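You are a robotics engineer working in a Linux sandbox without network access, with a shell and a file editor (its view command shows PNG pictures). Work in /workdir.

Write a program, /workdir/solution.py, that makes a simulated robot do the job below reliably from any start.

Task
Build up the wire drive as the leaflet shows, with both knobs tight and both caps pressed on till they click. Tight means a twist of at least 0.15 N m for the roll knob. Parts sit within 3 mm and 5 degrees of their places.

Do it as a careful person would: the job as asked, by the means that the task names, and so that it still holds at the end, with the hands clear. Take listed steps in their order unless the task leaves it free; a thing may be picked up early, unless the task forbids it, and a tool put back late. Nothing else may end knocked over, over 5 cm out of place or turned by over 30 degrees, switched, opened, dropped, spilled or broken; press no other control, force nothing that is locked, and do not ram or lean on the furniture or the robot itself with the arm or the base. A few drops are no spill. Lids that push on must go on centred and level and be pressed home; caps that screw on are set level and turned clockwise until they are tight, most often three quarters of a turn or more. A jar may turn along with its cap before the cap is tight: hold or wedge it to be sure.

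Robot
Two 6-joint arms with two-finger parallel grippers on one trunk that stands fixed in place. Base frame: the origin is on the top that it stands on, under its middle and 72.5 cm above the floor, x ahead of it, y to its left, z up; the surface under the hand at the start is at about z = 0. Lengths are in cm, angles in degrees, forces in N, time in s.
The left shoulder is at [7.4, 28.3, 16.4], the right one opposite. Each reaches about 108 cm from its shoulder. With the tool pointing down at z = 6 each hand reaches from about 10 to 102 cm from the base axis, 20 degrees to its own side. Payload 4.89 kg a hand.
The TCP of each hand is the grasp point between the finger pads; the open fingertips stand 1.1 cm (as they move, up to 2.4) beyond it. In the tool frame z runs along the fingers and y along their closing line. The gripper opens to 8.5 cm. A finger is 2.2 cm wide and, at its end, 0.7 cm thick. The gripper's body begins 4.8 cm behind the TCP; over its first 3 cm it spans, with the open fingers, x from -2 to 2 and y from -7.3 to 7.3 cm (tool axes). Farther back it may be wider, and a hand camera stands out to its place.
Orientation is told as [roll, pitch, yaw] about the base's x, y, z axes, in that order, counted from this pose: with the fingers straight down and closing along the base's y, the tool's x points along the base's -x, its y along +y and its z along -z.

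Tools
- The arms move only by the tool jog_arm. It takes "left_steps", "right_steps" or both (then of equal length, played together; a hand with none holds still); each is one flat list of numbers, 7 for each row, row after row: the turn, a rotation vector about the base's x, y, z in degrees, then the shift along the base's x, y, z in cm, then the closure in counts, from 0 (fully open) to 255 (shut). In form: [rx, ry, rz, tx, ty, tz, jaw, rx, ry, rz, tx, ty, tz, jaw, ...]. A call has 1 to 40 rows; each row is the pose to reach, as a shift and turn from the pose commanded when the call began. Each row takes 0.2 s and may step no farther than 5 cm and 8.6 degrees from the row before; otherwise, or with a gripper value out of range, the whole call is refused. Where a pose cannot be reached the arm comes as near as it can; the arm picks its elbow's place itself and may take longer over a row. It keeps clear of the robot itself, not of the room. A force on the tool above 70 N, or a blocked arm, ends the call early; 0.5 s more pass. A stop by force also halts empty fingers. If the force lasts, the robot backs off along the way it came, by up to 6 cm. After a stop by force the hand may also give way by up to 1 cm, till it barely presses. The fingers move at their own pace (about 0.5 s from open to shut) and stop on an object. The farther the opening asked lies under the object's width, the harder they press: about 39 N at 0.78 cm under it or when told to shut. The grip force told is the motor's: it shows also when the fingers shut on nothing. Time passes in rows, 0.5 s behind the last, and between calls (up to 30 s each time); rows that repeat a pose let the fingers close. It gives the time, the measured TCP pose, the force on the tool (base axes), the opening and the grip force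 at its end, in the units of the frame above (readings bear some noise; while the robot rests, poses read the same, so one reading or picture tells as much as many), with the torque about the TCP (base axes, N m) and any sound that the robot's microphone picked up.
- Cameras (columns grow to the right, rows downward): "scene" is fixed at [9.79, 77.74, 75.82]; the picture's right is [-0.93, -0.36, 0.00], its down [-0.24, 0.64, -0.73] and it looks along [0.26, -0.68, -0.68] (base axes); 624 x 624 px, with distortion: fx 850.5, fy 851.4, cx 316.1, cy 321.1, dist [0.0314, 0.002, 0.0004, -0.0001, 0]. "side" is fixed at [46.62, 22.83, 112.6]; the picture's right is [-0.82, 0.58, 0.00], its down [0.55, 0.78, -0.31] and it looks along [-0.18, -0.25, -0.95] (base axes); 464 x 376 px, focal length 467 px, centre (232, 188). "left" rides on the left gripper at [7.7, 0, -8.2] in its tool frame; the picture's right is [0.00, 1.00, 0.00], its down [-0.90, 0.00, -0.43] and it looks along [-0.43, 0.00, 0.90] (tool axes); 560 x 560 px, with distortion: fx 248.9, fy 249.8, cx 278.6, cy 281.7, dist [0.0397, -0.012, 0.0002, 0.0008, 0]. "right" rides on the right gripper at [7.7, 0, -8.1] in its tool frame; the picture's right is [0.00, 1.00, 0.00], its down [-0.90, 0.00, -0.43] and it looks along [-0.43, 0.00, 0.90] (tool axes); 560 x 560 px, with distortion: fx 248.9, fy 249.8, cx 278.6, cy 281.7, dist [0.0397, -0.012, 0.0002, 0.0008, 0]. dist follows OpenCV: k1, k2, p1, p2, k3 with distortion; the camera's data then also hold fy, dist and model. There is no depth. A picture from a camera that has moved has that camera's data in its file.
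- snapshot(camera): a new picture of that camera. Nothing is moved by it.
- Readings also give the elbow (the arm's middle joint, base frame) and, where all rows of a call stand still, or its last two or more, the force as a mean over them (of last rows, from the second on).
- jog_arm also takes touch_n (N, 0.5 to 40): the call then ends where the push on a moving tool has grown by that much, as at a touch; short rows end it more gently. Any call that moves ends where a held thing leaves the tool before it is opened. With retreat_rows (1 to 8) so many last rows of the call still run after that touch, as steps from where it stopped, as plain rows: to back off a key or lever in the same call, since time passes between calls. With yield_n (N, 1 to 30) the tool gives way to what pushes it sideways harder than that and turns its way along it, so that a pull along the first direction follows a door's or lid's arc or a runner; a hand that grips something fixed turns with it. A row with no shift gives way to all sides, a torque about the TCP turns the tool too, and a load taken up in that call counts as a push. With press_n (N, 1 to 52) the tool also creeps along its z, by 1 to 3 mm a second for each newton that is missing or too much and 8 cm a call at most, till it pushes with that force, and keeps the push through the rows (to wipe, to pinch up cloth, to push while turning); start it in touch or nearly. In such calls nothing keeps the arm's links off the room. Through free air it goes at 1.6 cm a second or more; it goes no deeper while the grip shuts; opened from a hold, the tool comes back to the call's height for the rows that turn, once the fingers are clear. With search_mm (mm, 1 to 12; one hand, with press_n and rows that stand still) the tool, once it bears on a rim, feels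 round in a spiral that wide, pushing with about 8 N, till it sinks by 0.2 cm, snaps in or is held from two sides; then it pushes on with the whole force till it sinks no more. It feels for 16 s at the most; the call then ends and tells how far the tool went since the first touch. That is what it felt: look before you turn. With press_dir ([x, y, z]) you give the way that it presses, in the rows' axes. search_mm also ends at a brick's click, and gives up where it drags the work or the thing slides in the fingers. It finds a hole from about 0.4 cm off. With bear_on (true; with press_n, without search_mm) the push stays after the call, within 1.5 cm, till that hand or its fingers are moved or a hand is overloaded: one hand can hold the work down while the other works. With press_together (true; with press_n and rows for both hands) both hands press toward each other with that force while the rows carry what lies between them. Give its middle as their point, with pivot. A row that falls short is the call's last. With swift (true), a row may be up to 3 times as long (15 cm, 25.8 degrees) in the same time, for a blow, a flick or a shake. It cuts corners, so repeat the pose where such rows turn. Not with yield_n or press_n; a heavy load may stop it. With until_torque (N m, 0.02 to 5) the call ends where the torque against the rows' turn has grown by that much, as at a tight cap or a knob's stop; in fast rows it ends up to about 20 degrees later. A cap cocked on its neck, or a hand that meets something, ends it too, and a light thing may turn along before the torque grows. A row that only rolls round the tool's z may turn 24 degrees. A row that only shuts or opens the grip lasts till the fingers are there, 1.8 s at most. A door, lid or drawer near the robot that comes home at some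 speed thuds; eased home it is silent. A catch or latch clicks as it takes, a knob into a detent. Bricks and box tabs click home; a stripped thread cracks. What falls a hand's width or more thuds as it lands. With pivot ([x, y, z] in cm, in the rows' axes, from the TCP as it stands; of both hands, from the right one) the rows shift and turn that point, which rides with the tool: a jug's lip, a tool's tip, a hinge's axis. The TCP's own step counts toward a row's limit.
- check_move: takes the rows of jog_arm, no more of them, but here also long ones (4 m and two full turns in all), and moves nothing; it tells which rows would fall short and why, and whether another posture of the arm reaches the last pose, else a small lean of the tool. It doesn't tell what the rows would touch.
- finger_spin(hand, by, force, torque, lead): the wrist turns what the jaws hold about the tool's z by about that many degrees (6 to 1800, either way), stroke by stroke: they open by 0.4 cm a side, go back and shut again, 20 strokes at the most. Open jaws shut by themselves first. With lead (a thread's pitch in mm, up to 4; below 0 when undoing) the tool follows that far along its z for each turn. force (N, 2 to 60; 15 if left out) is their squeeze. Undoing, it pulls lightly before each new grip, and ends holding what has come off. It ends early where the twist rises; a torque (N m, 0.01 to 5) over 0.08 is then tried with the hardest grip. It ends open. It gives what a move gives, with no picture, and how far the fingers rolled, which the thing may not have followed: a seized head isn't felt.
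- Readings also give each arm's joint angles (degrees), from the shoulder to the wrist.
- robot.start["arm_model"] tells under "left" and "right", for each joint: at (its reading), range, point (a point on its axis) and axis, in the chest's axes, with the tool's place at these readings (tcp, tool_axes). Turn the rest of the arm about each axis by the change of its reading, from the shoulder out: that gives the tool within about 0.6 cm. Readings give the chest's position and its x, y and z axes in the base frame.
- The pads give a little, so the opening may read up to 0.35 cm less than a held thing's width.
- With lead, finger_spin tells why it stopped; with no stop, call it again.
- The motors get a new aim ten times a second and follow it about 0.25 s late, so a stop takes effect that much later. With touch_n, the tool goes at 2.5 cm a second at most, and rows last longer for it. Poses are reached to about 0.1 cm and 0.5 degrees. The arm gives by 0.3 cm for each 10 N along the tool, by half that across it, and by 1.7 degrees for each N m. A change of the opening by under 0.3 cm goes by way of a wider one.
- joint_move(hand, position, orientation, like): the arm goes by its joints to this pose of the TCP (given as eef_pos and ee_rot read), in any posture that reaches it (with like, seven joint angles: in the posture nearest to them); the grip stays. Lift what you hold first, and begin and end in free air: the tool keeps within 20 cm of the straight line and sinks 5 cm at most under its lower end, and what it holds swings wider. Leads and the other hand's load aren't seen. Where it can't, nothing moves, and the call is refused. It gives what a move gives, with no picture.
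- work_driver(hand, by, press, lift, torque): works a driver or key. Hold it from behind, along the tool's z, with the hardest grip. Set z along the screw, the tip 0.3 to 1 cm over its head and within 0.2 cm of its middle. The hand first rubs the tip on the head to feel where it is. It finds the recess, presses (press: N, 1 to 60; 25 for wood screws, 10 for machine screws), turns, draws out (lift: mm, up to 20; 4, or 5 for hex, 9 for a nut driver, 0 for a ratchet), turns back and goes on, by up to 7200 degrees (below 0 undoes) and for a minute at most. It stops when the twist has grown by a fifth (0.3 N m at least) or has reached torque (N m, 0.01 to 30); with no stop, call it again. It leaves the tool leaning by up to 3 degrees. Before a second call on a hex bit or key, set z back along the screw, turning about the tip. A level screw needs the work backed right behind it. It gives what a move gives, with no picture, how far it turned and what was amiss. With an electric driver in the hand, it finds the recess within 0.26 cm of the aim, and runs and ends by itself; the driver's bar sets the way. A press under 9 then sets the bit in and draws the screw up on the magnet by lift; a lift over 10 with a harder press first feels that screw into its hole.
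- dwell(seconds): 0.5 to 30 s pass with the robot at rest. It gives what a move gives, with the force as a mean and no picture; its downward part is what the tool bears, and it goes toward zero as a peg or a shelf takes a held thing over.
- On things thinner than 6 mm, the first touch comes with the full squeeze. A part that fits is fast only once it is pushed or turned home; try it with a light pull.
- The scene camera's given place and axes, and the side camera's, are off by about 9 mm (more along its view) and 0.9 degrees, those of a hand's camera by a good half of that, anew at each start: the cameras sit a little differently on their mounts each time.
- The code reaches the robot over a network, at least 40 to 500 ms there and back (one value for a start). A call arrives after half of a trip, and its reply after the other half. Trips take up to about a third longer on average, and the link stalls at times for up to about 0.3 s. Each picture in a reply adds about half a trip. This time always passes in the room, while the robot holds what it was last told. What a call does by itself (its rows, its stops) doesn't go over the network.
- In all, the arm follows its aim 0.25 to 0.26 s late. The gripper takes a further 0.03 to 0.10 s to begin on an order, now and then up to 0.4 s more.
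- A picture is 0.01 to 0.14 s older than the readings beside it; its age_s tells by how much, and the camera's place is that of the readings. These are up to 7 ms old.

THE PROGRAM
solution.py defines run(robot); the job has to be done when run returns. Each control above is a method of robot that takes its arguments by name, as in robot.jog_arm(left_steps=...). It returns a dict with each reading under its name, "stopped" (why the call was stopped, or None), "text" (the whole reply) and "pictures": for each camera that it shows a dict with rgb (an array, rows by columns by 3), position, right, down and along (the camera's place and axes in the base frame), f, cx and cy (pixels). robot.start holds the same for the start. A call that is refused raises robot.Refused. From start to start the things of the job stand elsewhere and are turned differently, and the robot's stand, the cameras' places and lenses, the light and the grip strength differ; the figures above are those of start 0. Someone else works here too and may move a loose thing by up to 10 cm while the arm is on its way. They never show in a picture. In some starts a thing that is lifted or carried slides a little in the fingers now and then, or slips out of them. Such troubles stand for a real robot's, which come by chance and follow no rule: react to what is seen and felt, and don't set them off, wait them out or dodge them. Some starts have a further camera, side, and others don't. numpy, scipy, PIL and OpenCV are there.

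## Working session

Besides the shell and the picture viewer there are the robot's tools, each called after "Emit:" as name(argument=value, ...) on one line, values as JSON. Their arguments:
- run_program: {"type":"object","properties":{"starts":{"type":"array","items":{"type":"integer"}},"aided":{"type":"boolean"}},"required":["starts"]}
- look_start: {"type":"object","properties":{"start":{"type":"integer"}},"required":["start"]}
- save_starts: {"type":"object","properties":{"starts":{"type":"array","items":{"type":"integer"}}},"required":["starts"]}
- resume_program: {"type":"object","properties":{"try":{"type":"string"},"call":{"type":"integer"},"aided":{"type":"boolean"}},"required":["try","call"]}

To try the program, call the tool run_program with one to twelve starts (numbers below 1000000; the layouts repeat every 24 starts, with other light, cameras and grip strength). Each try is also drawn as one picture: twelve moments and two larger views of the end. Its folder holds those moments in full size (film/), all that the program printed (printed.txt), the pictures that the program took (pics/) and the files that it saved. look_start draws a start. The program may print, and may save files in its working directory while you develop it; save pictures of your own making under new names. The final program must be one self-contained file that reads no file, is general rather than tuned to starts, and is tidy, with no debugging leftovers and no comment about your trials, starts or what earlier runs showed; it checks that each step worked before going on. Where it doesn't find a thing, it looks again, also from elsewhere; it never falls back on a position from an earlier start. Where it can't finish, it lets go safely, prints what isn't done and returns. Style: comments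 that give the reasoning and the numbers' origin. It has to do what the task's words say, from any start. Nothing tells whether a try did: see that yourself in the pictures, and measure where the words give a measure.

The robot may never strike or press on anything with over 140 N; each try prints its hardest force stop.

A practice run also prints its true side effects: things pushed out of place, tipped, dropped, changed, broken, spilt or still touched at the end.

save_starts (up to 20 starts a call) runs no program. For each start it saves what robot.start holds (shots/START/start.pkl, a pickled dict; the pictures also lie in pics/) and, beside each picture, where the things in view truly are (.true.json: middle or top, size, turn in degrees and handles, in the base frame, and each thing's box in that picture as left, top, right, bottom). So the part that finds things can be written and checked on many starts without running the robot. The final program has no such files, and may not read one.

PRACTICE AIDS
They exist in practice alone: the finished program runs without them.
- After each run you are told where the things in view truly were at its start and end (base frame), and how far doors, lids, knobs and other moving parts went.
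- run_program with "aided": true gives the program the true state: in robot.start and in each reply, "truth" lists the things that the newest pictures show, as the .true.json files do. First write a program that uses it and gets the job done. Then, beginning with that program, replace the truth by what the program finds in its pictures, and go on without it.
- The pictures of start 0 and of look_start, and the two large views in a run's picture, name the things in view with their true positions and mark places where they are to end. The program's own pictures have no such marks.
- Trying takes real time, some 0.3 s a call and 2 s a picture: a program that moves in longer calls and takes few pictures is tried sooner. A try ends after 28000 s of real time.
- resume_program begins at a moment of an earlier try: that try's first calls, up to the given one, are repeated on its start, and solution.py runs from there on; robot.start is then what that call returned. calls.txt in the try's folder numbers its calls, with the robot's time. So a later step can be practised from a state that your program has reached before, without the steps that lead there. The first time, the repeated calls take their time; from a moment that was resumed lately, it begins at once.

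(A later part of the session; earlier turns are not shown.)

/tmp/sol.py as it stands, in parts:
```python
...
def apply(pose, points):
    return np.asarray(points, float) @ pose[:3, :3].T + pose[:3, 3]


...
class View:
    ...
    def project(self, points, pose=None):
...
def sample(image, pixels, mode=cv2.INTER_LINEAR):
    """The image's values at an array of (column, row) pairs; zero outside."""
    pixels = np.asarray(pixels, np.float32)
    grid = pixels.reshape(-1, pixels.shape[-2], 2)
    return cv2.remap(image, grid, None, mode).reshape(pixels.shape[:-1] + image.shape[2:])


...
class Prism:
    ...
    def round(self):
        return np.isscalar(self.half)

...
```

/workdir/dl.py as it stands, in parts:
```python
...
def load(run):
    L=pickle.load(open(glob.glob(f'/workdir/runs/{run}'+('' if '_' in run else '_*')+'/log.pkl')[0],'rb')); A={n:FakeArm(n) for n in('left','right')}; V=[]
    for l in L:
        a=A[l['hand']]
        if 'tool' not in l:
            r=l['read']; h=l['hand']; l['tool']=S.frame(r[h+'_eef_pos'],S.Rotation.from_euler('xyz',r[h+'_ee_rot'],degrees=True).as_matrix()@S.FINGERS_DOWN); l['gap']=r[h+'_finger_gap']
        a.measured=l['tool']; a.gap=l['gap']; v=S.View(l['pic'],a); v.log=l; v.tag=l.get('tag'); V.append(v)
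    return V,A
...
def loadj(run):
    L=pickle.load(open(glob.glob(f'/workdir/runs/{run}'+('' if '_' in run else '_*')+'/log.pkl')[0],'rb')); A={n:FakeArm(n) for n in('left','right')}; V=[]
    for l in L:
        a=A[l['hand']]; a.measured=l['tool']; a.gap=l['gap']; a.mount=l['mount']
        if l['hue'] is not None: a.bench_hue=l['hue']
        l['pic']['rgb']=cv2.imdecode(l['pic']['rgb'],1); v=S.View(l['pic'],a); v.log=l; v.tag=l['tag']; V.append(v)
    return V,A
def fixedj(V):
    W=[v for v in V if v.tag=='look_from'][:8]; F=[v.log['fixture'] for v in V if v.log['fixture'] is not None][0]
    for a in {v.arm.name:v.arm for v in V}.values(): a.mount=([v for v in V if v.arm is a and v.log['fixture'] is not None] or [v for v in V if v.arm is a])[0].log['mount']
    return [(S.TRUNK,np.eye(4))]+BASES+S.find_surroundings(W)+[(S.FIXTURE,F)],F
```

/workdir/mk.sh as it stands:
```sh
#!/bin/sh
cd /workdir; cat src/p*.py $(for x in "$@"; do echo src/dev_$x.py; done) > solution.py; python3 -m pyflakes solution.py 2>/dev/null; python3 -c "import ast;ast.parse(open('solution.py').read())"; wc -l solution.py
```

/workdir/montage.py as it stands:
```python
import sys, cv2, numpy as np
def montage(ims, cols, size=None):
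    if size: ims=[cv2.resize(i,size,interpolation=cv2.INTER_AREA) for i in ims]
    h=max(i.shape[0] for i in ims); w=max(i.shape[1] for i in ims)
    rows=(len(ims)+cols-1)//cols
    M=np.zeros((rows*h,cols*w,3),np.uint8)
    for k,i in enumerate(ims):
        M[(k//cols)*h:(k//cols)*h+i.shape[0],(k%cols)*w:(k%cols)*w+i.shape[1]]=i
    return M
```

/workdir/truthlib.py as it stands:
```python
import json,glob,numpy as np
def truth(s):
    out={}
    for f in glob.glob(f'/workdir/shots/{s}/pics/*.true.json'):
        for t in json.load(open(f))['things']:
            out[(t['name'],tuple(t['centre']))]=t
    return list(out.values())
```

```bash
cd /workdir && cat > t49.py <<'E'
from dl import *
V,A=loadj('032_start1046')
seen={}
for k,v in enumerate(V):
    for t in v.log['truth'] or []:
        if t['name']=='roll spacer' and t['centre'][2]>6 and t['centre'][2]<6.6: seen.setdefault(tuple(np.round(t['centre'],1)),[]).append((k,v.log['step']))
print({k:(v[0],v[-1]) for k,v in seen.items()})
E
python3 t49.py; ls v | head -80; ls start0/pics; cat proto.txt | head -60
```

```text
{(np.float64(28.0), np.float64(-8.7), np.float64(6.4)): ((28, 3), (64, 15)), (np.float64(28.0), np.float64(-1.3), np.float64(6.4)): ((31, 4), (64, 15))}
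a.png
all.png
b.png
c.png
scenes0.png
scenes1.png
000_left.json
000_left.png
000_right.json
000_right.png
000_scene.json
000_scene.png
000_side.json
000_side.png
import numpy as np, pickle, re
from scipy.spatial.transform import Rotation as Rot
R0=np.diag([-1.,1,-1]); LOG=[]
STD=('time','chest','left_','right_')
class Arm:
    def __init__(s,robot,name):
        s.r=robot; s.n=name; s.p=np.array(robot.start[name+'_eef_pos']); s.yaw=robot.start[name+'_ee_rot'][2]; s.jaw=0; s.o=robot.start
    def go(s,p=None,yaw=None,gap=None,hold=0,step=4,say=None,z=None,**kw):
        if gap is not None: s.jaw=float(np.clip((8.52-gap)/.0336,0,255))
        if yaw is None: yaw=s.yaw
        p=s.p.copy() if p is None else np.array(p,float)
        if z is not None: p[2]=z
        d=p-s.p; a=yaw-s.yaw
        n=int(max(1,np.ceil(np.linalg.norm(d)/step),np.ceil(abs(a)/8)))
        rows=[]
        for i in range(1,n+1): rows+=[0,0,a*i/n]+list(d*i/n)+[s.jaw]
        rows+=rows[-7:]*hold
        o=s.r.jog_arm(**{s.n+'_steps':[float(x) for x in rows]},**kw)
        s.p=p; s.yaw=yaw; s.o=o
        m=np.array(o[s.n+'_eef_pos'])
        if o['stopped'] or 'press_n' in kw: s.p[2]=m[2]
        if 'search_mm' in kw: s.p=m
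        if np.linalg.norm(m-s.p)>.5: say='FAR'
        if say: s.show(o,say)
        return o
    def show(s,o,say):
        s.o=o; n=s.n
        ex=[l for l in o['text'].split('\n') if not l.startswith(STD) and 'joints allow' not in l]
        print(say,np.round(s.p,2),o[n+'_eef_pos'],o[n+'_ee_rot'],'F',o[n+'_force'],o[n+'_wrist_torque'],'gap',o[n+'_finger_gap'],o[n+'_finger_force'],o['time'],[e[:260].replace('the force on the tool changed by as much as was asked; the commanded pose now lies on the row\'s line, as far along as the tool got','touch') for e in ex])
    def snap(s,tag=''):
        o=s.r.snapshot(camera=s.n)
        LOG.append(dict(tag=tag,hand=s.n,pic=o['pictures'][s.n],truth=o.get('truth'),read={k:v for k,v in s.o.items() if k not in('pictures','truth')}))
def save(): pickle.dump(LOG,open('log.pkl','wb'))
def ext(g): return np.interp(g,[0,1.8,2.5,3.5,4.5,5.8,7.2,8.5],[2.42,2.41,2.38,2.3,2.18,1.93,1.55,1.08])
O=np.array([30.76,-.01,0])
# width, tip above the part's foot, seat z, first contact above seat
K=dict(guide=(1.2,.9,6,.5),guide2=(2,.9,6,.5),spacer=(2.6,.15,6,3),arm=(1.8,.15,6,1.6),drive=(4,.25,6.8,2.2),press=(3,.25,6.8,2.2),knob=(2.4,.55,8,1),cap=(1.8,.4,8,1),guard=(2.4,.9,10.6,1))
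def pick(A,k,xy,yaw):
    w,tip,_,_=K[k]
    A.go([*xy,15.5],yaw,gap=w+1.6,hold=1); A.snap(k+' pre')
    z=tip+ext(w); A.go(z=z+1); A.go(z=z,step=.3,touch_n=8); A.go(gap=-1,hold=2,say=k+' grip'); zz=A.o[A.n+'_eef_pos'][2]
    A.snap(k+' grip'); A.go(z=15.5,hold=1); A.snap(k+' lift'); return zz
def place(A,k,xy,yaw,zz):
    w,tip,seat,first=K[k]
    A.go([*(O[:2]+xy),15.5],yaw); A.go(z=seat+zz+first+.5,hold=1); A.snap(k+' over')
    print(k,'seat tcp z',seat+zz)
    A.go(z=seat+zz-.3,step=.15,touch_n=10,say=' down')
    if A.p[2]>seat+zz+.15 and k not in('knob','cap'):
        A.go(press_n=12,search_mm=4,hold=2,say=' search')
    if k=='knob':
        A.go(hold=2,say=' knob'); A.snap('knob on'); 
        for i in range(3):
            o=A.r.finger_spin(hand=A.n,by=1080,force=20,torque=.25,lead=1.0); A.show(o,' spin')
            if 'twist' in o['text'] : break
        A.p=np.array(o[A.n+'_eef_pos']); A.yaw=o[A.n+'_ee_rot'][2]
    if k=='cap':
        for f in (10,20,30,40): A.go(press_n=f,hold=5,say=' press%d'%f)
    A.go(gap=w+.5,hold=1,say=' open'); A.go(z=15.5,hold=1); A.go(gap=6,hold=1); A.snap(k+' done')
```

View /workdir/runs/032_start1046/film.png

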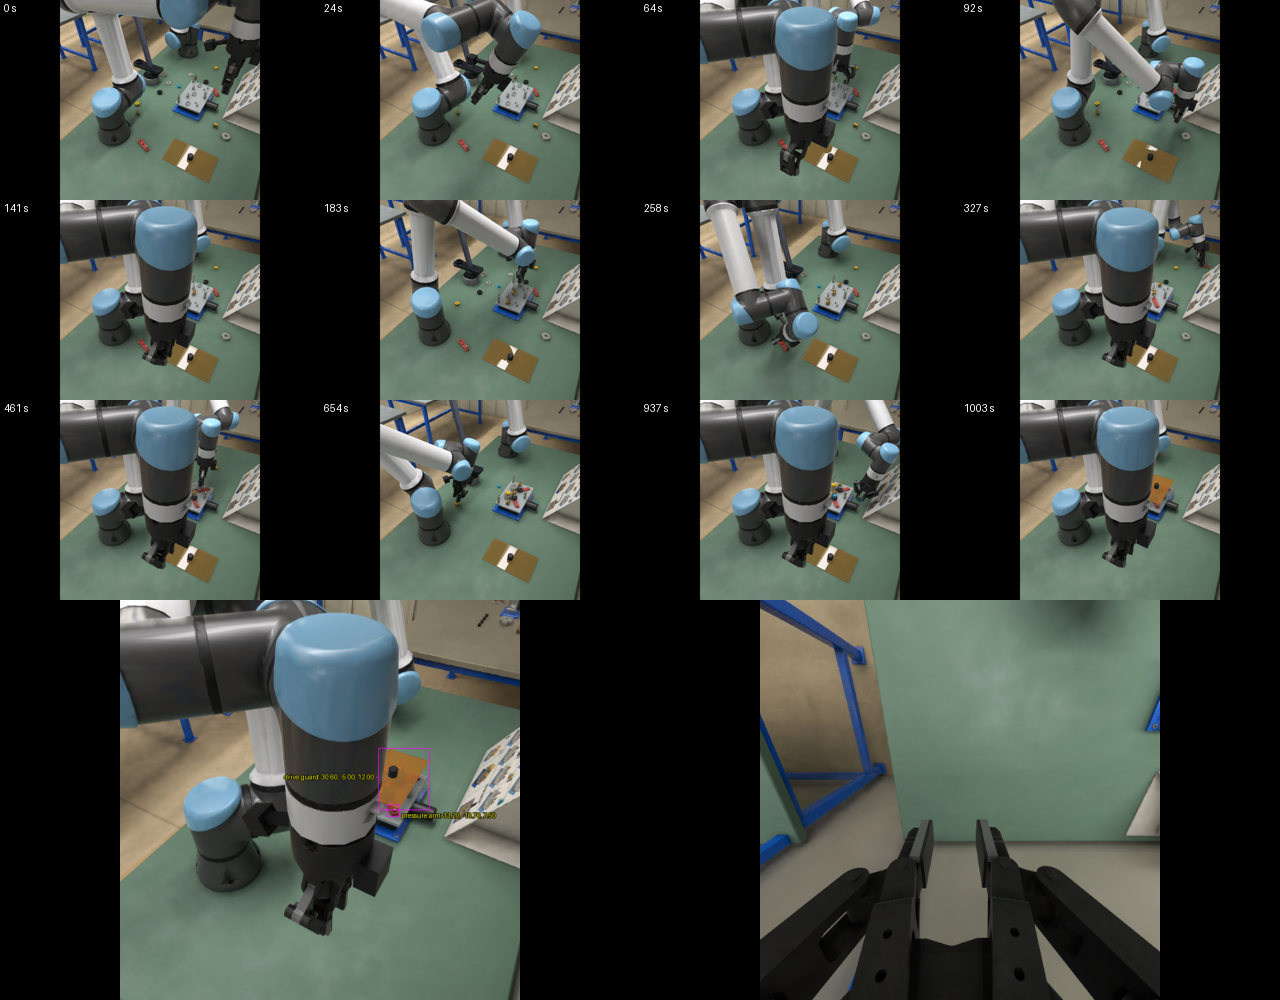

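```bash
cd /workdir && ls runs | head -12; python3 - <<'E'
from dl import *
best=[]
for d in sorted(glob.glob('runs/00[1-4]*/log.pkl')):
    try: L=pickle.load(open(d,'rb'))
    except Exception as e: print(d,e); continue
    for k,l in enumerate(L):
        for t in l.get('truth') or []:
            if 'leaf' in t['name'] and 'box' in t:
                b=t['box']; b=b if not isinstance(b,dict) else list(b.values())[0]
                best.append(((min(b[2],560)-max(b[0],0))*(min(b[3],430)-max(b[1],0)),d,k,l.get('tag')))
    if L: print(d,len(L),[t for l in L for t in (l.get('truth') or []) if 'leaf' in t['name']][:1])
best.sort(reverse=True); print(best[:6])
E
```

```text
003_start0
004_start0
005_start0
006_start0
007_start0
008_start0
009_start1
010_start1
010_start10
010_start11
010_start14
010_start15
runs/004_start0/log.pkl 28 []
[]
```

```bash
cd /workdir && ls -d runs/00[12]* 2>/dev/null; ls runs/003_start0 runs/003_start0/pics | head -40; python3 - <<'E'
from dl import *
V,A=loadj('032_start1045'); fixed,F=fixedj(V)
pose=[p for s,p in fixed if s is S.LEAFLET][0]
# lay the sharpest views of the sheet flat
g=np.stack(np.meshgrid(np.arange(21,-21,-.035),np.arange(31,0,-.035)),-1)
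P=S.apply(pose,np.dstack([g[...,1],g[...,0],0*g[...,0]]))
sc=[]
for k,v in enumerate(V):
    v.arm.mount=v.log['mount']
    c=v.project(P[::40,::40]); ok=(c.min(-1)>0)&(c[...,0]<560)&(c[...,1]<400)
    sc.append((ok.mean()/np.linalg.norm(v.eye-P[440,600]),k))
sc.sort(reverse=True); print(sc[:5])
v=V[sc[0][1]]; v.arm.mount=v.log['mount']
cv2.imwrite('v/a.png',S.sample(v.rgb[:,:,::-1].copy(),v.project(P),cv2.INTER_CUBIC).clip(0,255).astype(np.uint8))
E
```

```text
runs/003_start0:
calls.txt
film
film.png
pics
printed.txt
solution.py

runs/003_start0/pics:
000_left.json
000_left.png
000_right.json
000_right.png
000_scene.json
000_scene.png
000_side.json
000_side.png
003_left.json
003_left.png
006_left.json
006_left.png
008_left.json
008_left.png
010_left.json
010_left.png
013_left.json
013_left.png
015_left.json
015_left.png
018_left.json
018_left.png
020_left.json
020_left.png
022_left.json
022_left.png
027_right.json
027_right.png
030_right.json
030_right.png
033_right.json
[(np.float64(0.016796419558220883), 81), (np.float64(0.01675453149181065), 23), (np.float64(0.016651972838857183), 108), (np.float64(0.01650945111553059), 3), (np.float64(0.013228025144615269), 0)]
```

View /workdir/v/a.png

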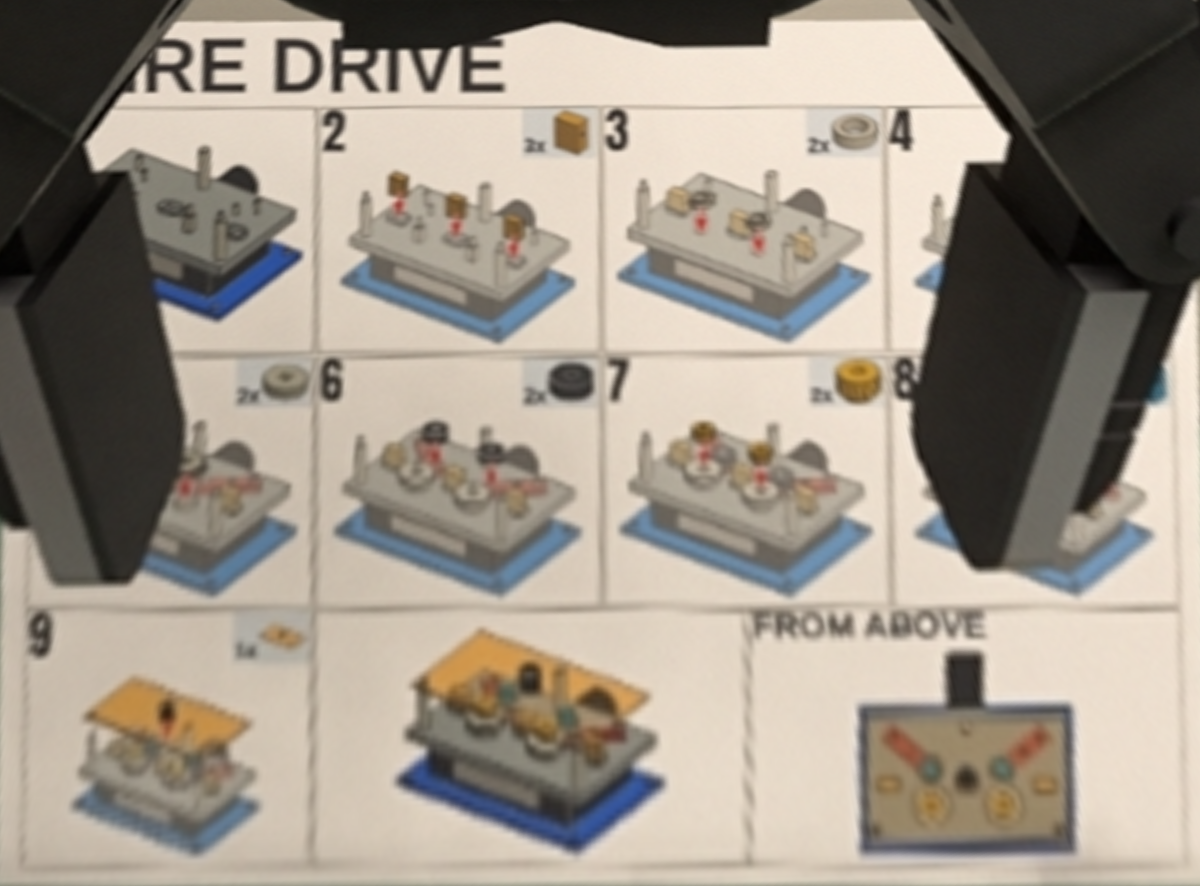

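```bash
cd /workdir && ./mk.sh && cp solution.py cand_033.py && grep -n -i -E "truth|open\(|pickle|debug|trial[s ]|earlier run|todo" solution.py; awk '{ if (length($0)>128) print FILENAME": "FNR": "length($0)}' solution.py; diff good_031.py solution.py
```

```text
1787 solution.py
860:    trials = []
874:        trials.append(max(parts, key=lambda part: hole_contrast(kind, part.pose, clear) if kind is GUARD else part.support))
875:    return max(trials, key=lambda part: part.support, default=None)
773a774,789
> def squared(pose, views):
>     """A drive roll's pose, turned about its axis till its square hole runs as it does in the pictures.
> 
>     The direction of each slope on its face counts fourfold, so that the hole's four sides add up.
>     From close by, that is good to 0.6 degrees.
>     """
>     face, total = TopView((-0.9, -0.9), (0.9, 0.9), 0.02).points, 0
>     points = apply(pose, np.dstack([face, np.full(face.shape[:2], DRIVE_ROLL.height)]))
>     for view in views:
>         image = cv2.GaussianBlur(sample(view.layer(contrast_image), view.project(points), cv2.INTER_CUBIC), (0, 0), 1.5)
>         along, across = np.gradient(image, axis=(0, 1))
>         twofold = ((along + 1j * across) ** 2).sum(2)[np.linalg.norm(face, axis=2) < 0.85]     # the corners lie at 0.74
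>         total += np.sum(abs(twofold) ** 0.75 * np.exp(2j * np.angle(twofold)))
>     return pose @ upright(0, 0, 0, np.angle(total, deg=True) / 4)
> 
> 
794c810
<     spread = (slack, slack, 0, 0, 0, 20 * bool(kind.symmetry))
---
>     spread = (slack, slack, 0, 0, 0, 20 * (kind.symmetry > 90))
796,799c812,813
<     if kind is DRIVE_ROLL:      # its outline gives its place; its square hole is tried at every yaw
<         pose, _ = fit(kind.shape[:1], pose, views, spread, (2, 1.5))
<         pose = max((pose @ upright(0, 0, 0, yaw) for yaw in range(-45, 45, 5)),
<                    key=lambda trial: hole_contrast(kind, trial, views))
---
>     if kind is DRIVE_ROLL:      # its outline gives its place, and its hole the yaw
>         pose = squared(fit(kind.shape[:1], pose, views, spread, (2, 1.5))[0], views)
1633c1647,1649
<         spread, fits = (0.2, 0.03, 0.2, 0, 6, 2 * (kind in (DRIVE_ROLL, GUARD))), []
---
>         if kind is DRIVE_ROLL:      # it may have rolled a little as the pads closed, and its shaft leaves it 5 degrees of play
>             self.hold = inverse(view.tool) @ squared(view.tool @ self.hold, [view])
>         spread, fits = (0.2, 0.03, 0.2, 0, 6, 2 * (kind is GUARD)), []
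1648,1649c1664,1665
<         goal = seating(kind, seat, self.hold, yaw)
<         self.travel(arm, lifted(goal, kind.lead_in + 1.6))      # the thin studs stand 1.1 over the shafts
---
>         above = kind.lead_in + 1.6      # the thin studs stand 1.1 over the shafts
>         self.travel(arm, lifted(seating(kind, seat, self.hold, yaw), above))
1650a1667,1669
>         goal = seating(kind, seat, self.hold, yaw)
>         if kind is DRIVE_ROLL:
>             arm.move([lifted(goal, above)], settle=1)
```

Emit:
run_program(starts=[1024,1025,1026,1027,1028,1029,1030,1031,1032,1033,1034,1035])

```text
start 1024: the program ran to its end; ended at 1110 s after 426 calls; force stops 0; side effects: none; picture: runs/033_start1024/film.png
truly, at the start (base frame, cm): wire guide middle [42.5, -3.9, 1.2], turned 101.0 degrees; wire guide middle [47.0, -24.5, 1.2], turned -109.0 degrees; wire guide middle [18.0, -44.8, 1.2], turned 135.0 degrees; roll spacer middle [17.3, -23.0, 0.4], turned 45.0 degrees; drive roll middle [37.9, 0.1, 0.6], turned 10.0 degrees; pressure arm middle [11.0, -3.0, 1.5], turned -13.0 degrees; pressure roll middle [30.0, 12.6, 0.6], turned 88.0 degrees; roll spacer middle [53.7, -33.0, 0.4], turned 158.0 degrees; drive roll middle [28.0, -52.5, 0.6], turned 60.0 degrees; pressure arm middle [25.3, -32.5, 1.5], turned -17.0 degrees; pressure roll middle [24.3, -39.6, 0.6], turned 124.0 degrees; drive guard middle [51.4, -54.0, 1.4], turned -26.0 degrees; roll knob middle [15.0, -15.2, 0.8], turned 134.0 degrees; axle cap middle [12.2, -9.7, 0.7], turned -35.0 degrees; roll knob middle [53.1, -26.7, 0.8], turned -77.0 degrees; axle cap middle [22.3, -19.9, 0.7], turned 104.0 degrees
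truly, at the end (base frame, cm): wire guide middle [35.0, -20.0, 7.2], turned 90.0 degrees; wire guide middle [35.0, -12.0, 7.2], turned -90.0 degrees; wire guide middle [35.0, -28.0, 7.2], turned -90.0 degrees; roll spacer middle [33.0, -16.3, 6.4], turned 25.0 degrees; drive roll middle [33.0, -23.6, 7.4], turned 0.0 degrees; pressure arm middle [38.2, -25.6, 7.5], turned -51.0 degrees; pressure roll middle [36.6, -23.7, 7.4], turned 91.0 degrees; roll spacer middle [33.0, -23.7, 6.4], turned -149.0 degrees; drive roll middle [33.0, -16.3, 7.4], turned 89.0 degrees; pressure arm middle [38.2, -14.4, 7.5], turned 50.0 degrees; pressure roll middle [36.6, -16.3, 7.4], turned 155.0 degrees; drive guard middle [35.6, -20.0, 12.0], turned -90.0 degrees; roll knob middle [33.0, -23.7, 8.8], turned 80.0 degrees; axle cap middle [36.6, -16.3, 8.7], turned -68.0 degrees; roll knob middle [33.0, -16.3, 8.8], turned -76.0 degrees; axle cap middle [36.6, -23.7, 8.7], turned 89.0 degrees
The wire drive is built up.

start 1025: the program ran to its end; ended at 911 s after 382 calls; force stops 0; side effects: none; picture: runs/033_start1025/film.png
truly, at the start (base frame, cm): wire guide middle [23.7, 8.0, 1.2], turned 162.0 degrees; wire guide middle [10.6, 24.2, 1.2], turned 31.0 degrees; wire guide middle [39.3, -9.6, 1.2], turned -167.0 degrees; roll spacer middle [46.2, 23.4, 0.4], turned 171.0 degrees; drive roll middle [26.2, 37.5, 0.6], turned 178.0 degrees; pressure arm middle [42.9, 36.7, 1.5], turned -8.0 degrees; pressure roll middle [32.2, 22.3, 0.6], turned -173.0 degrees; roll spacer middle [37.3, -20.5, 0.4], turned 18.0 degrees; drive roll middle [8.0, -9.6, 0.6], turned 69.0 degrees; pressure arm middle [16.2, -12.6, 1.5], turned 70.0 degrees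; pressure roll middle [50.3, -25.9, 0.6], turned -13.0 degrees; drive guard middle [54.7, -9.1, 1.4], turned 59.0 degrees; roll knob middle [14.7, 15.8, 0.8], turned 20.0 degrees; axle cap middle [19.2, 18.8, 0.7], turned -59.0 degrees; roll knob middle [22.5, -5.7, 0.8], turned -37.0 degrees; axle cap middle [19.9, -31.8, 0.7], turned 118.0 degrees
truly, at the end (base frame, cm): wire guide middle [35.0, 5.0, 7.2], turned 90.0 degrees; wire guide middle [35.0, 13.0, 7.2], turned 90.0 degrees; wire guide middle [35.0, -3.0, 7.2], turned -91.0 degrees; roll spacer middle [33.0, 8.7, 6.4], turned 140.0 degrees; drive roll middle [33.0, 8.7, 7.4], turned -180.0 degrees; pressure arm middle [38.2, -0.6, 7.5], turned -52.0 degrees; pressure roll middle [36.7, 1.3, 7.4], turned 133.0 degrees; roll spacer middle [33.0, 1.2, 6.4], turned 47.0 degrees; drive roll middle [33.0, 1.3, 7.4], turned 0.0 degrees; pressure arm middle [38.2, 10.6, 7.5], turned 50.0 degrees; pressure roll middle [36.6, 8.7, 7.4], turned 23.0 degrees; drive guard middle [35.6, 4.9, 12.0], turned -90.0 degrees; roll knob middle [33.0, 1.3, 8.8], turned 0.0 degrees; axle cap middle [36.7, 1.3, 8.7], turned -62.0 degrees; roll knob middle [33.0, 8.7, 8.8], turned -60.0 degrees; axle cap middle [36.6, 8.7, 8.7], turned 159.0 degrees
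The wire drive is built up.

start 1026: the program ran to its end; ended at 966 s after 387 calls; force stops 0; side effects: none; picture: runs/033_start1026/film.png
truly, at the start (base frame, cm): wire guide middle [29.5, 25.9, 1.2], turned -13.0 degrees; wire guide middle [10.1, -9.3, 1.2], turned -29.0 degrees; wire guide middle [32.5, 14.1, 1.2], turned 3.0 degrees; roll spacer middle [23.6, 15.8, 0.4], turned -46.0 degrees; drive roll middle [21.8, -16.3, 0.6], turned -33.0 degrees; pressure arm middle [17.7, 13.3, 1.5], turned -64.0 degrees; pressure roll middle [37.2, 22.8, 0.6], turned -137.0 degrees; roll spacer middle [28.3, -34.6, 0.4], turned -142.0 degrees; drive roll middle [31.7, -20.5, 0.6], turned 161.0 degrees; pressure arm middle [19.9, -26.2, 1.5], turned -147.0 degrees; pressure roll middle [44.4, -4.1, 0.6], turned -122.0 degrees; drive guard middle [48.0, -21.9, 1.4], turned -159.0 degrees; roll knob middle [22.2, 27.8, 0.8], turned 9.0 degrees; axle cap middle [30.3, 29.2, 0.7], turned 90.0 degrees; roll knob middle [18.2, -0.1, 0.8], turned -43.0 degrees; axle cap middle [9.9, -13.9, 0.7], turned 145.0 degrees
truly, at the end (base frame, cm): wire guide middle [30.0, -8.0, 7.2], turned -90.0 degrees; wire guide middle [30.0, 0.0, 7.2], turned -90.0 degrees; wire guide middle [30.0, 8.0, 7.2], turned -90.0 degrees; roll spacer middle [28.0, -3.7, 6.4], turned -77.0 degrees; drive roll middle [28.0, -3.7, 7.4], turned -90.0 degrees; pressure arm middle [33.2, -5.6, 7.5], turned -53.0 degrees; pressure roll middle [31.7, -3.6, 7.4], turned -155.0 degrees; roll spacer middle [28.0, 3.6, 6.4], turned -66.0 degrees; drive roll middle [27.9, 3.7, 7.4], turned 179.0 degrees; pressure arm middle [33.1, 5.6, 7.5], turned 49.0 degrees; pressure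 roll middle [31.5, 3.8, 7.4], turned -48.0 degrees; drive guard middle [30.7, 0.1, 12.0], turned -90.0 degrees; roll knob middle [28.0, 3.7, 8.8], turned -65.0 degrees; axle cap middle [31.5, 3.8, 8.7], turned 51.0 degrees; roll knob middle [28.0, -3.7, 8.8], turned -48.0 degrees; axle cap middle [31.7, -3.6, 8.7], turned 132.0 degrees
The wire drive is built up.

start 1027: the program ran to its end; ended at 1006 s after 474 calls; force stops 0; side effects: none; picture: runs/033_start1027/film.png
truly, at the start (base frame, cm): wire guide middle [47.3, 8.2, 1.2], turned -123.0 degrees; wire guide middle [29.0, 10.2, 1.2], turned 115.0 degrees; wire guide middle [36.9, -20.7, 1.2], turned -78.0 degrees; roll spacer middle [25.8, -11.2, 0.4], turned -171.0 degrees; drive roll middle [20.5, 15.2, 0.6], turned -98.0 degrees; pressure arm middle [46.5, 18.2, 1.5], turned 86.0 degrees; pressure roll middle [12.8, -6.4, 0.6], turned 55.0 degrees; roll spacer middle [29.1, -24.8, 0.4], turned -74.0 degrees; drive roll middle [13.8, -20.7, 0.6], turned -160.0 degrees; pressure arm middle [21.5, -22.6, 1.5], turned -57.0 degrees; pressure roll middle [33.7, -32.0, 0.6], turned 141.0 degrees; drive guard middle [56.2, -21.7, 1.4], turned -46.0 degrees; roll knob middle [39.7, 17.9, 0.8], turned -179.0 degrees; axle cap middle [34.4, 18.6, 0.7], turned 151.0 degrees; roll knob middle [24.3, 8.1, 0.8], turned 89.0 degrees; axle cap middle [21.6, -2.2, 0.7], turned 84.0 degrees
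truly, at the end (base frame, cm): wire guide middle [35.0, -13.0, 7.2], turned -89.0 degrees; wire guide middle [35.0, 3.0, 7.2], turned 90.0 degrees; wire guide middle [35.0, -5.0, 7.2], turned -90.0 degrees; roll spacer middle [33.0, -1.3, 6.4], turned 129.0 degrees; drive roll middle [33.0, -8.7, 7.4], turned -91.0 degrees; pressure arm middle [38.2, 0.6, 7.5], turned 51.0 degrees; pressure roll middle [36.6, -8.6, 7.4], turned 26.0 degrees; roll spacer middle [33.0, -8.7, 6.4], turned -29.0 degrees; drive roll middle [33.0, -1.3, 7.4], turned 180.0 degrees; pressure arm middle [38.2, -10.5, 7.5], turned -51.0 degrees; pressure roll middle [36.6, -1.3, 7.4], turned 152.0 degrees; drive guard middle [35.7, -5.0, 12.0], turned -90.0 degrees; roll knob middle [33.0, -8.7, 8.8], turned 128.0 degrees; axle cap middle [36.6, -1.3, 8.7], turned 134.0 degrees; roll knob middle [33.0, -1.3, 8.8], turned 69.0 degrees; axle cap middle [36.6, -8.6, 8.7], turned 69.0 degrees
Trouble: the pressure arm has slid in the fingers.
Trouble: the right arm did not get through: stopped in row 1 (right hand): the held thing left the tool; the commanded pose is now the measured one.
The wire drive is built up.

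start 1028: the program ran to its end; ended at 889 s after 376 calls; force stops 0; side effects: none; picture: runs/033_start1028/film.png
truly, at the start (base frame, cm): wire guide middle [21.6, -10.8, 1.2], turned -119.0 degrees; wire guide middle [36.6, 1.7, 1.2], turned -61.0 degrees; wire guide middle [27.2, -2.7, 1.2], turned 150.0 degrees; roll spacer middle [29.7, 3.8, 0.4], turned 59.0 degrees; drive roll middle [13.8, -9.5, 0.6], turned -38.0 degrees; pressure arm middle [14.8, 1.3, 1.5], turned -152.0 degrees; pressure roll middle [35.2, 12.8, 0.6], turned -99.0 degrees; roll spacer middle [21.1, -29.6, 0.4], turned 1.0 degrees; drive roll middle [52.3, -20.7, 0.6], turned 140.0 degrees; pressure arm middle [37.8, -39.9, 1.5], turned -174.0 degrees; pressure roll middle [18.8, -37.6, 0.6], turned -132.0 degrees; drive guard middle [57.9, -47.1, 1.4], turned -92.0 degrees; roll knob middle [35.8, -3.3, 0.8], turned 25.0 degrees; axle cap middle [25.9, 10.9, 0.7], turned -162.0 degrees; roll knob middle [45.9, -42.6, 0.8], turned -1.0 degrees; axle cap middle [24.1, -25.6, 0.7], turned 106.0 degrees
truly, at the end (base frame, cm): wire guide middle [35.0, -20.0, 7.2], turned -90.0 degrees; wire guide middle [35.0, -28.0, 7.2], turned -90.0 degrees; wire guide middle [35.0, -12.0, 7.2], turned 90.0 degrees; roll spacer middle [33.0, -23.7, 6.4], turned 29.0 degrees; drive roll middle [33.0, -23.7, 7.4], turned -89.0 degrees; pressure arm middle [38.2, -14.3, 7.5], turned 51.0 degrees; pressure roll middle [36.6, -23.7, 7.4], turned -95.0 degrees; roll spacer middle [33.0, -16.3, 6.4], turned 47.0 degrees; drive roll middle [33.0, -16.3, 7.4], turned 180.0 degrees; pressure arm middle [38.2, -25.6, 7.5], turned -50.0 degrees; pressure roll middle [36.6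, -16.3, 7.4], turned -73.0 degrees; drive guard middle [35.7, -20.0, 12.0], turned -90.0 degrees; roll knob middle [33.0, -16.3, 8.8], turned -5.0 degrees; axle cap middle [36.6, -23.7, 8.7], turned -158.0 degrees; roll knob middle [33.0, -23.7, 8.8], turned 7.0 degrees; axle cap middle [36.6, -16.3, 8.7], turned 106.0 degrees
The wire drive is built up.

start 1029: the program ran to its end; ended at 906 s after 379 calls; force stops 0; side effects: none; picture: runs/033_start1029/film.png
truly, at the start (base frame, cm): wire guide middle [9.8, -27.3, 1.2], turned 145.0 degrees; wire guide middle [34.2, 5.3, 1.2], turned 59.0 degrees; wire guide middle [43.6, -11.1, 1.2], turned 110.0 degrees; roll spacer middle [42.8, -5.2, 0.4], turned 46.0 degrees; drive roll middle [23.9, 17.0, 0.6], turned -99.0 degrees; pressure arm middle [21.2, 1.9, 1.5], turned 142.0 degrees; pressure roll middle [42.1, 8.7, 0.6], turned -50.0 degrees; roll spacer middle [14.6, -0.4, 0.4], turned -161.0 degrees; drive roll middle [15.8, -13.3, 0.6], turned 71.0 degrees; pressure arm middle [40.4, -51.4, 1.5], turned 14.0 degrees; pressure roll middle [28.8, -29.6, 0.6], turned 104.0 degrees; drive guard middle [49.5, -34.4, 1.4], turned -166.0 degrees; roll knob middle [42.6, 1.9, 0.8], turned -115.0 degrees; axle cap middle [33.1, 12.1, 0.7], turned 66.0 degrees; roll knob middle [21.0, -44.0, 0.8], turned -80.0 degrees; axle cap middle [31.6, -44.3, 0.7], turned -119.0 degrees
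truly, at the end (base frame, cm): wire guide middle [30.0, -23.0, 7.2], turned 90.0 degrees; wire guide middle [30.0, -15.0, 7.2], turned 89.0 degrees; wire guide middle [30.0, -7.0, 7.2], turned 90.0 degrees; roll spacer middle [28.0, -11.3, 6.4], turned 77.0 degrees; drive roll middle [28.0, -11.3, 7.4], turned -91.0 degrees; pressure arm middle [33.2, -9.4, 7.5], turned 51.0 degrees; pressure roll middle [31.6, -11.4, 7.4], turned -19.0 degrees; roll spacer middle [28.0, -18.7, 6.4], turned 170.0 degrees; drive roll middle [28.0, -18.7, 7.4], turned 0.0 degrees; pressure arm middle [33.2, -20.6, 7.5], turned -52.0 degrees; pressure roll middle [31.7, -18.6, 7.4], turned -171.0 degrees; drive guard middle [30.6, -15.0, 12.0], turned -90.0 degrees; roll knob middle [28.0, -18.7, 8.8], turned -157.0 degrees; axle cap middle [31.6, -11.3, 8.7], turned 51.0 degrees; roll knob middle [28.0, -11.3, 8.8], turned -4.0 degrees; axle cap middle [31.7, -18.6, 8.7], turned -60.0 degrees
The wire drive is built up.

start 1030: the program ran to its end; ended at 1053 s after 467 calls; force stops 0; side effects: none; picture: runs/033_start1030/film.png
truly, at the start (base frame, cm): wire guide middle [27.4, -32.9, 1.2], turned 99.0 degrees; wire guide middle [43.0, -40.7, 1.2], turned 170.0 degrees; wire guide middle [19.2, -11.7, 1.2], turned 138.0 degrees; roll spacer middle [19.2, 1.1, 0.4], turned 139.0 degrees; drive roll middle [27.4, -1.5, 0.6], turned 178.0 degrees; pressure arm middle [29.8, 3.5, 1.5], turned 6.0 degrees; pressure roll middle [51.9, -17.5, 0.6], turned 4.0 degrees; roll spacer middle [23.5, -7.9, 0.4], turned -14.0 degrees; drive roll middle [16.3, -36.3, 0.6], turned -107.0 degrees; pressure arm middle [28.0, -40.9, 1.5], turned 91.0 degrees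; pressure roll middle [22.1, -28.4, 0.6], turned 13.0 degrees; drive guard middle [61.1, -38.5, 1.4], turned 128.0 degrees; roll knob middle [28.6, 17.0, 0.8], turned -59.0 degrees; axle cap middle [19.1, 15.7, 0.7], turned 141.0 degrees; roll knob middle [46.7, -52.6, 0.8], turned -98.0 degrees; axle cap middle [52.7, -22.7, 0.7], turned -119.0 degrees
truly, at the end (base frame, cm): wire guide middle [35.0, -7.0, 7.2], turned 89.0 degrees; wire guide middle [35.0, -23.0, 7.2], turned -90.0 degrees; wire guide middle [35.0, -15.0, 7.2], turned 90.0 degrees; roll spacer middle [33.0, -11.3, 6.4], turned 138.0 degrees; drive roll middle [33.0, -18.7, 7.4], turned 180.0 degrees; pressure arm middle [38.2, -20.6, 7.5], turned -49.0 degrees; pressure roll middle [36.6, -18.7, 7.4], turned 32.0 degrees; roll spacer middle [32.9, -18.7, 6.4], turned 16.0 degrees; drive roll middle [33.0, -11.3, 7.4], turned -90.0 degrees; pressure arm middle [38.2, -9.3, 7.5], turned 51.0 degrees; pressure roll middle [36.7, -11.3, 7.4], turned 30.0 degrees; drive guard middle [35.7, -15.0, 12.0], turned -90.0 degrees; roll knob middle [33.0, -11.3, 8.8], turned -113.0 degrees; axle cap middle [36.6, -11.3, 8.7], turned 139.0 degrees; roll knob middle [33.0, -18.7, 8.8], turned -66.0 degrees; axle cap middle [36.5, -18.7, 8.7], turned -115.0 degrees
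Trouble: the right arm did not get through: stopped in row 12 (right hand): the held thing left the tool; the commanded pose is now the measured one.
The wire drive is built up.

start 1031: the program ran to its end; ended at 988 s after 393 calls; force stops 0; side effects: none; picture: runs/033_start1031/film.png
truly, at the start (base frame, cm): wire guide middle [30.4, 17.1, 1.2], turned -21.0 degrees; wire guide middle [38.1, -30.7, 1.2], turned -173.0 degrees; wire guide middle [43.5, 13.1, 1.2], turned 125.0 degrees; roll spacer middle [21.8, 8.5, 0.4], turned -179.0 degrees; drive roll middle [24.7, 14.8, 0.6], turned -86.0 degrees; pressure arm middle [21.3, 0.5, 1.5], turned 166.0 degrees; pressure roll middle [16.1, 23.8, 0.6], turned -123.0 degrees; roll spacer middle [28.9, -33.4, 0.4], turned 167.0 degrees; drive roll middle [46.7, 2.7, 0.6], turned -44.0 degrees; pressure arm middle [26.1, -21.4, 1.5], turned -153.0 degrees; pressure roll middle [22.8, -11.8, 0.6], turned -165.0 degrees; drive guard middle [54.6, -24.4, 1.4], turned -6.0 degrees; roll knob middle [47.6, 11.5, 0.8], turned -102.0 degrees; axle cap middle [27.8, 8.8, 0.7], turned -136.0 degrees; roll knob middle [15.8, -9.4, 0.8], turned -96.0 degrees; axle cap middle [23.7, -33.5, 0.7], turned 117.0 degrees
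truly, at the end (base frame, cm): wire guide middle [35.0, -12.9, 7.2], turned -90.0 degrees; wire guide middle [35.0, 3.0, 7.2], turned -90.0 degrees; wire guide middle [35.0, -5.0, 7.2], turned 90.0 degrees; roll spacer middle [33.1, -8.7, 6.4], turned 160.0 degrees; drive roll middle [33.0, -8.7, 7.4], turned -92.0 degrees; pressure arm middle [38.2, 0.7, 7.5], turned 50.0 degrees; pressure roll middle [36.6, -1.2, 7.4], turned -110.0 degrees; roll spacer middle [33.0, -1.2, 6.4], turned -112.0 degrees; drive roll middle [33.0, -1.3, 7.4], turned -91.0 degrees; pressure arm middle [38.2, -10.6, 7.5], turned -51.0 degrees; pressure roll middle [36.6, -8.6, 7.4], turned 168.0 degrees; drive guard middle [35.6, -4.9, 12.0], turned -90.0 degrees; roll knob middle [33.0, -1.3, 8.8], turned -145.0 degrees; axle cap middle [36.6, -8.7, 8.7], turned -150.0 degrees; roll knob middle [33.0, -8.7, 8.8], turned -127.0 degrees; axle cap middle [36.6, -1.2, 8.7], turned 177.0 degrees
The wire drive is built up.

start 1032: the program ran to its end; ended at 931 s after 385 calls; force stops 0; side effects: none; picture: runs/033_start1032/film.png
truly, at the start (base frame, cm): wire guide middle [35.4, 25.8, 1.2], turned -77.0 degrees; wire guide middle [17.5, 22.4, 1.2], turned -33.0 degrees; wire guide middle [37.9, 21.1, 1.2], turned 71.0 degrees; roll spacer middle [26.6, 21.8, 0.4], turned -59.0 degrees; drive roll middle [32.4, 17.4, 0.6], turned 1.0 degrees; pressure arm middle [11.0, 11.8, 1.5], turned -116.0 degrees; pressure roll middle [40.0, 15.6, 0.6], turned 32.0 degrees; roll spacer middle [15.2, 0.9, 0.4], turned 17.0 degrees; drive roll middle [21.9, -25.9, 0.6], turned -174.0 degrees; pressure arm middle [33.7, -25.6, 1.5], turned 175.0 degrees; pressure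 roll middle [27.9, -34.3, 0.6], turned 45.0 degrees; drive guard middle [52.1, -25.8, 1.4], turned 12.0 degrees; roll knob middle [18.5, 10.9, 0.8], turned 13.0 degrees; axle cap middle [3.4, 12.6, 0.7], turned -160.0 degrees; roll knob middle [14.5, -14.7, 0.8], turned 111.0 degrees; axle cap middle [46.5, -3.9, 0.7], turned 105.0 degrees
truly, at the end (base frame, cm): wire guide middle [30.0, 0.0, 7.2], turned -90.0 degrees; wire guide middle [30.0, 8.0, 7.2], turned -90.0 degrees; wire guide middle [30.0, -8.0, 7.2], turned 90.0 degrees; roll spacer middle [28.0, 3.6, 6.4], turned -89.0 degrees; drive roll middle [28.0, -3.7, 7.4], turned -90.0 degrees; pressure arm middle [33.2, 5.6, 7.5], turned 50.0 degrees; pressure roll middle [31.6, -3.8, 7.4], turned 3.0 degrees; roll spacer middle [28.0, -3.7, 6.4], turned 16.0 degrees; drive roll middle [27.9, 3.7, 7.4], turned -91.0 degrees; pressure arm middle [33.2, -5.7, 7.5], turned -49.0 degrees; pressure roll middle [31.6, 3.7, 7.4], turned 90.0 degrees; drive guard middle [30.6, -0.1, 12.0], turned -90.0 degrees; roll knob middle [28.0, -3.7, 8.8], turned -1.0 degrees; axle cap middle [31.5, -3.8, 8.7], turned -130.0 degrees; roll knob middle [28.0, 3.7, 8.8], turned 86.0 degrees; axle cap middle [31.6, 3.7, 8.7], turned 136.0 degrees
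The wire drive is built up.

start 1033: the program ran to its end; ended at 1050 s after 376 calls; force stops 1, the hardest at 70 N; side effects: none; picture: runs/033_start1033/film.png
truly, at the start (base frame, cm): wire guide middle [32.8, 30.1, 1.2], turned 101.0 degrees; wire guide middle [18.0, 6.4, 1.2], turned 127.0 degrees; wire guide middle [12.6, -0.8, 1.2], turned -176.0 degrees; roll spacer middle [6.2, -5.7, 0.4], turned -8.0 degrees; drive roll middle [24.0, -21.2, 0.6], turned -127.0 degrees; pressure arm middle [30.4, 22.1, 1.5], turned -88.0 degrees; pressure roll middle [8.5, 13.8, 0.6], turned 160.0 degrees; roll spacer middle [24.9, -28.2, 0.4], turned -70.0 degrees; drive roll middle [42.3, -3.6, 0.6], turned 6.0 degrees; pressure arm middle [32.1, -25.0, 1.5], turned -110.0 degrees; pressure roll middle [11.0, -14.8, 0.6], turned -1.0 degrees; drive guard middle [55.9, -26.1, 1.4], turned 96.0 degrees; roll knob middle [44.8, -10.7, 0.8], turned -55.0 degrees; axle cap middle [8.8, 3.7, 0.7], turned -172.0 degrees; roll knob middle [12.7, -4.7, 0.8], turned -121.0 degrees; axle cap middle [7.9, -28.5, 0.7], turned 37.0 degrees
truly, at the end (base frame, cm): wire guide middle [30.0, 0.0, 7.2], turned 90.0 degrees; wire guide middle [30.0, -8.0, 7.2], turned 90.0 degrees; wire guide middle [30.0, 8.0, 7.2], turned -90.0 degrees; roll spacer middle [27.9, -3.7, 6.4], turned -36.0 degrees; drive roll middle [28.0, -3.7, 7.4], turned -90.0 degrees; pressure arm middle [33.2, 5.6, 7.5], turned 50.0 degrees; pressure roll middle [31.5, -3.7, 7.4], turned -169.0 degrees; roll spacer middle [28.0, 3.7, 6.4], turned 4.0 degrees; drive roll middle [27.9, 3.7, 7.4], turned 0.0 degrees; pressure arm middle [33.1, -5.6, 7.5], turned -49.0 degrees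; pressure roll middle [31.6, 3.7, 7.4], turned -12.0 degrees; drive guard middle [30.5, 0.0, 12.0], turned -90.0 degrees; roll knob middle [28.0, 3.7, 8.8], turned -48.0 degrees; axle cap middle [31.4, -3.7, 8.7], turned -176.0 degrees; roll knob middle [28.0, -3.7, 8.8], turned -155.0 degrees
The wire drive is built up.

start 1034: the program ran to its end; ended at 2075 s after 937 calls; force stops 0; side effects: none; picture: runs/033_start1034/film.png
truly, at the start (base frame, cm): wire guide middle [16.1, -25.2, 1.2], turned -51.0 degrees; wire guide middle [46.1, -1.5, 1.2], turned 109.0 degrees; wire guide middle [34.1, -30.7, 1.2], turned -82.0 degrees; roll spacer middle [6.8, 16.8, 0.4], turned 115.0 degrees; drive roll middle [12.8, 2.2, 0.6], turned -146.0 degrees; pressure arm middle [25.3, 13.7, 1.5], turned -173.0 degrees; pressure roll middle [40.9, 25.9, 0.6], turned -114.0 degrees; roll spacer middle [27.0, 22.7, 0.4], turned -160.0 degrees; drive roll middle [14.2, -11.0, 0.6], turned 86.0 degrees; pressure arm middle [27.4, -27.4, 1.5], turned -113.0 degrees; pressure roll middle [22.0, -17.2, 0.6], turned -165.0 degrees; drive guard middle [53.8, -23.1, 1.4], turned -175.0 degrees; roll knob middle [35.9, 11.5, 0.8], turned -51.0 degrees; axle cap middle [18.5, 19.6, 0.7], turned -29.0 degrees; roll knob middle [61.0, -33.7, 0.8], turned 123.0 degrees; axle cap middle [21.9, -10.8, 0.7], turned 85.0 degrees
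truly, at the end (base frame, cm): wire guide middle [35.0, -13.0, 7.2], turned -90.0 degrees; wire guide middle [35.0, 3.0, 7.2], turned 90.0 degrees; wire guide middle [35.0, -5.0, 7.2], turned -90.0 degrees; roll spacer middle [33.0, -1.4, 6.4], turned 114.0 degrees; drive roll middle [32.9, -1.3, 7.4], turned 179.0 degrees; pressure arm middle [38.2, -10.6, 7.5], turned -51.0 degrees; pressure roll middle [36.7, -1.4, 7.4], turned -128.0 degrees; roll spacer middle [33.0, -8.8, 6.4], turned 154.0 degrees; drive roll middle [33.0, -8.7, 7.4], turned 90.0 degrees; pressure arm middle [38.2, 0.6, 7.5], turned 52.0 degrees; pressure roll middle [36.7, -8.7, 7.4], turned 165.0 degrees; drive guard middle [53.8, -23.1, 1.4], turned -175.0 degrees; roll knob middle [33.0, -8.7, 8.8], turned -105.0 degrees; axle cap middle [18.5, 19.6, 0.7], turned -29.0 degrees; roll knob middle [33.0, -1.3, 8.8], turned 143.0 degrees; axle cap middle [21.9, -10.8, 0.7], turned 85.0 degrees
Trouble: the roll knob did not get tight on its seat (None).
Trouble: the right arm did not get through: stopped in row 4 (right hand): the held thing left the tool; the commanded pose is now the measured one.
Trouble: the right arm did not get through: stopped in row 4 (right hand): the held thing left the tool; the commanded pose is now the measured one.
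Trouble: the right arm did not get through: stopped in row 4 (right hand): the held thing left the tool; the commanded pose is now the measured one.
Trouble: the right arm did not get through: stopped in row 4 (right hand): the held thing left the tool; the commanded pose is now the measured one.
Trouble: the right arm did not get through: stopped in row 4 (right hand): the held thing left the tool; the commanded pose is now the measured one.
Trouble: the right arm did not get through: stopped in row 4 (right hand): the held thing left the tool; the commanded pose is now the measured one.
Trouble: the right arm did not get through: stopped in row 4 (right hand): the held thing left the tool; the commanded pose is now the measured one.
Trouble: the right arm did not get through: stopped in row 4 (right hand): the held thing left the tool; the commanded pose is now the measured one.
Trouble: the right arm did not get through: stopped in row 3 (right hand): the force on the tool changed by as much as was asked; the commanded pose now lies on the row's line, as far along as the tool got.
Not done, still to be put in: roll knob, axle cap, axle cap, drive guard

start 1035: the program ran to its end; ended at 1057 s after 407 calls; force stops 0; side effects: none; picture: runs/033_start1035/film.png
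truly, at the start (base frame, cm): wire guide middle [18.4, 6.6, 1.2], turned 150.0 degrees; wire guide middle [39.5, -1.4, 1.2], turned 161.0 degrees; wire guide middle [30.7, -34.6, 1.2], turned 56.0 degrees; roll spacer middle [22.1, -1.6, 0.4], turned 19.0 degrees; drive roll middle [34.5, 12.2, 0.6], turned 150.0 degrees; pressure arm middle [18.2, -10.4, 1.5], turned 165.0 degrees; pressure roll middle [44.2, 7.1, 0.6], turned -175.0 degrees; roll spacer middle [29.4, -41.0, 0.4], turned -110.0 degrees; drive roll middle [20.9, -31.2, 0.6], turned -23.0 degrees; pressure arm middle [13.5, -20.6, 1.5], turned -18.0 degrees; pressure roll middle [55.6, -19.8, 0.6], turned -32.0 degrees; drive guard middle [55.9, -35.8, 1.4], turned 170.0 degrees; roll knob middle [29.5, 21.3, 0.8], turned 37.0 degrees; axle cap middle [30.7, -0.9, 0.7], turned 97.0 degrees; roll knob middle [35.5, -53.0, 0.8], turned -109.0 degrees; axle cap middle [23.5, -20.0, 0.7], turned 23.0 degrees
truly, at the end (base frame, cm): wire guide middle [35.0, -14.9, 7.2], turned 90.0 degrees; wire guide middle [35.0, -7.0, 7.2], turned 90.0 degrees; wire guide middle [35.0, -23.0, 7.2], turned 90.0 degrees; roll spacer middle [33.0, -18.7, 6.4], turned 5.0 degrees; drive roll middle [32.9, -18.7, 7.4], turned 180.0 degrees; pressure arm middle [38.1, -20.6, 7.5], turned -49.0 degrees; pressure roll middle [36.5, -18.7, 7.4], turned 171.0 degrees; roll spacer middle [32.9, -11.2, 6.4], turned -15.0 degrees; drive roll middle [33.0, -11.3, 7.4], turned -1.0 degrees; pressure arm middle [38.2, -9.3, 7.5], turned 51.0 degrees; pressure roll middle [36.6, -11.3, 7.4], turned -64.0 degrees; drive guard middle [35.6, -15.0, 12.0], turned -90.0 degrees; roll knob middle [33.0, -11.3, 8.8], turned -20.0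 degrees; axle cap middle [36.6, -11.3, 8.7], turned 51.0 degrees; roll knob middle [33.0, -18.7, 8.8], turned -76.0 degrees; axle cap middle [36.4, -18.7, 8.7], turned 23.0 degrees
The wire drive is built up.
```

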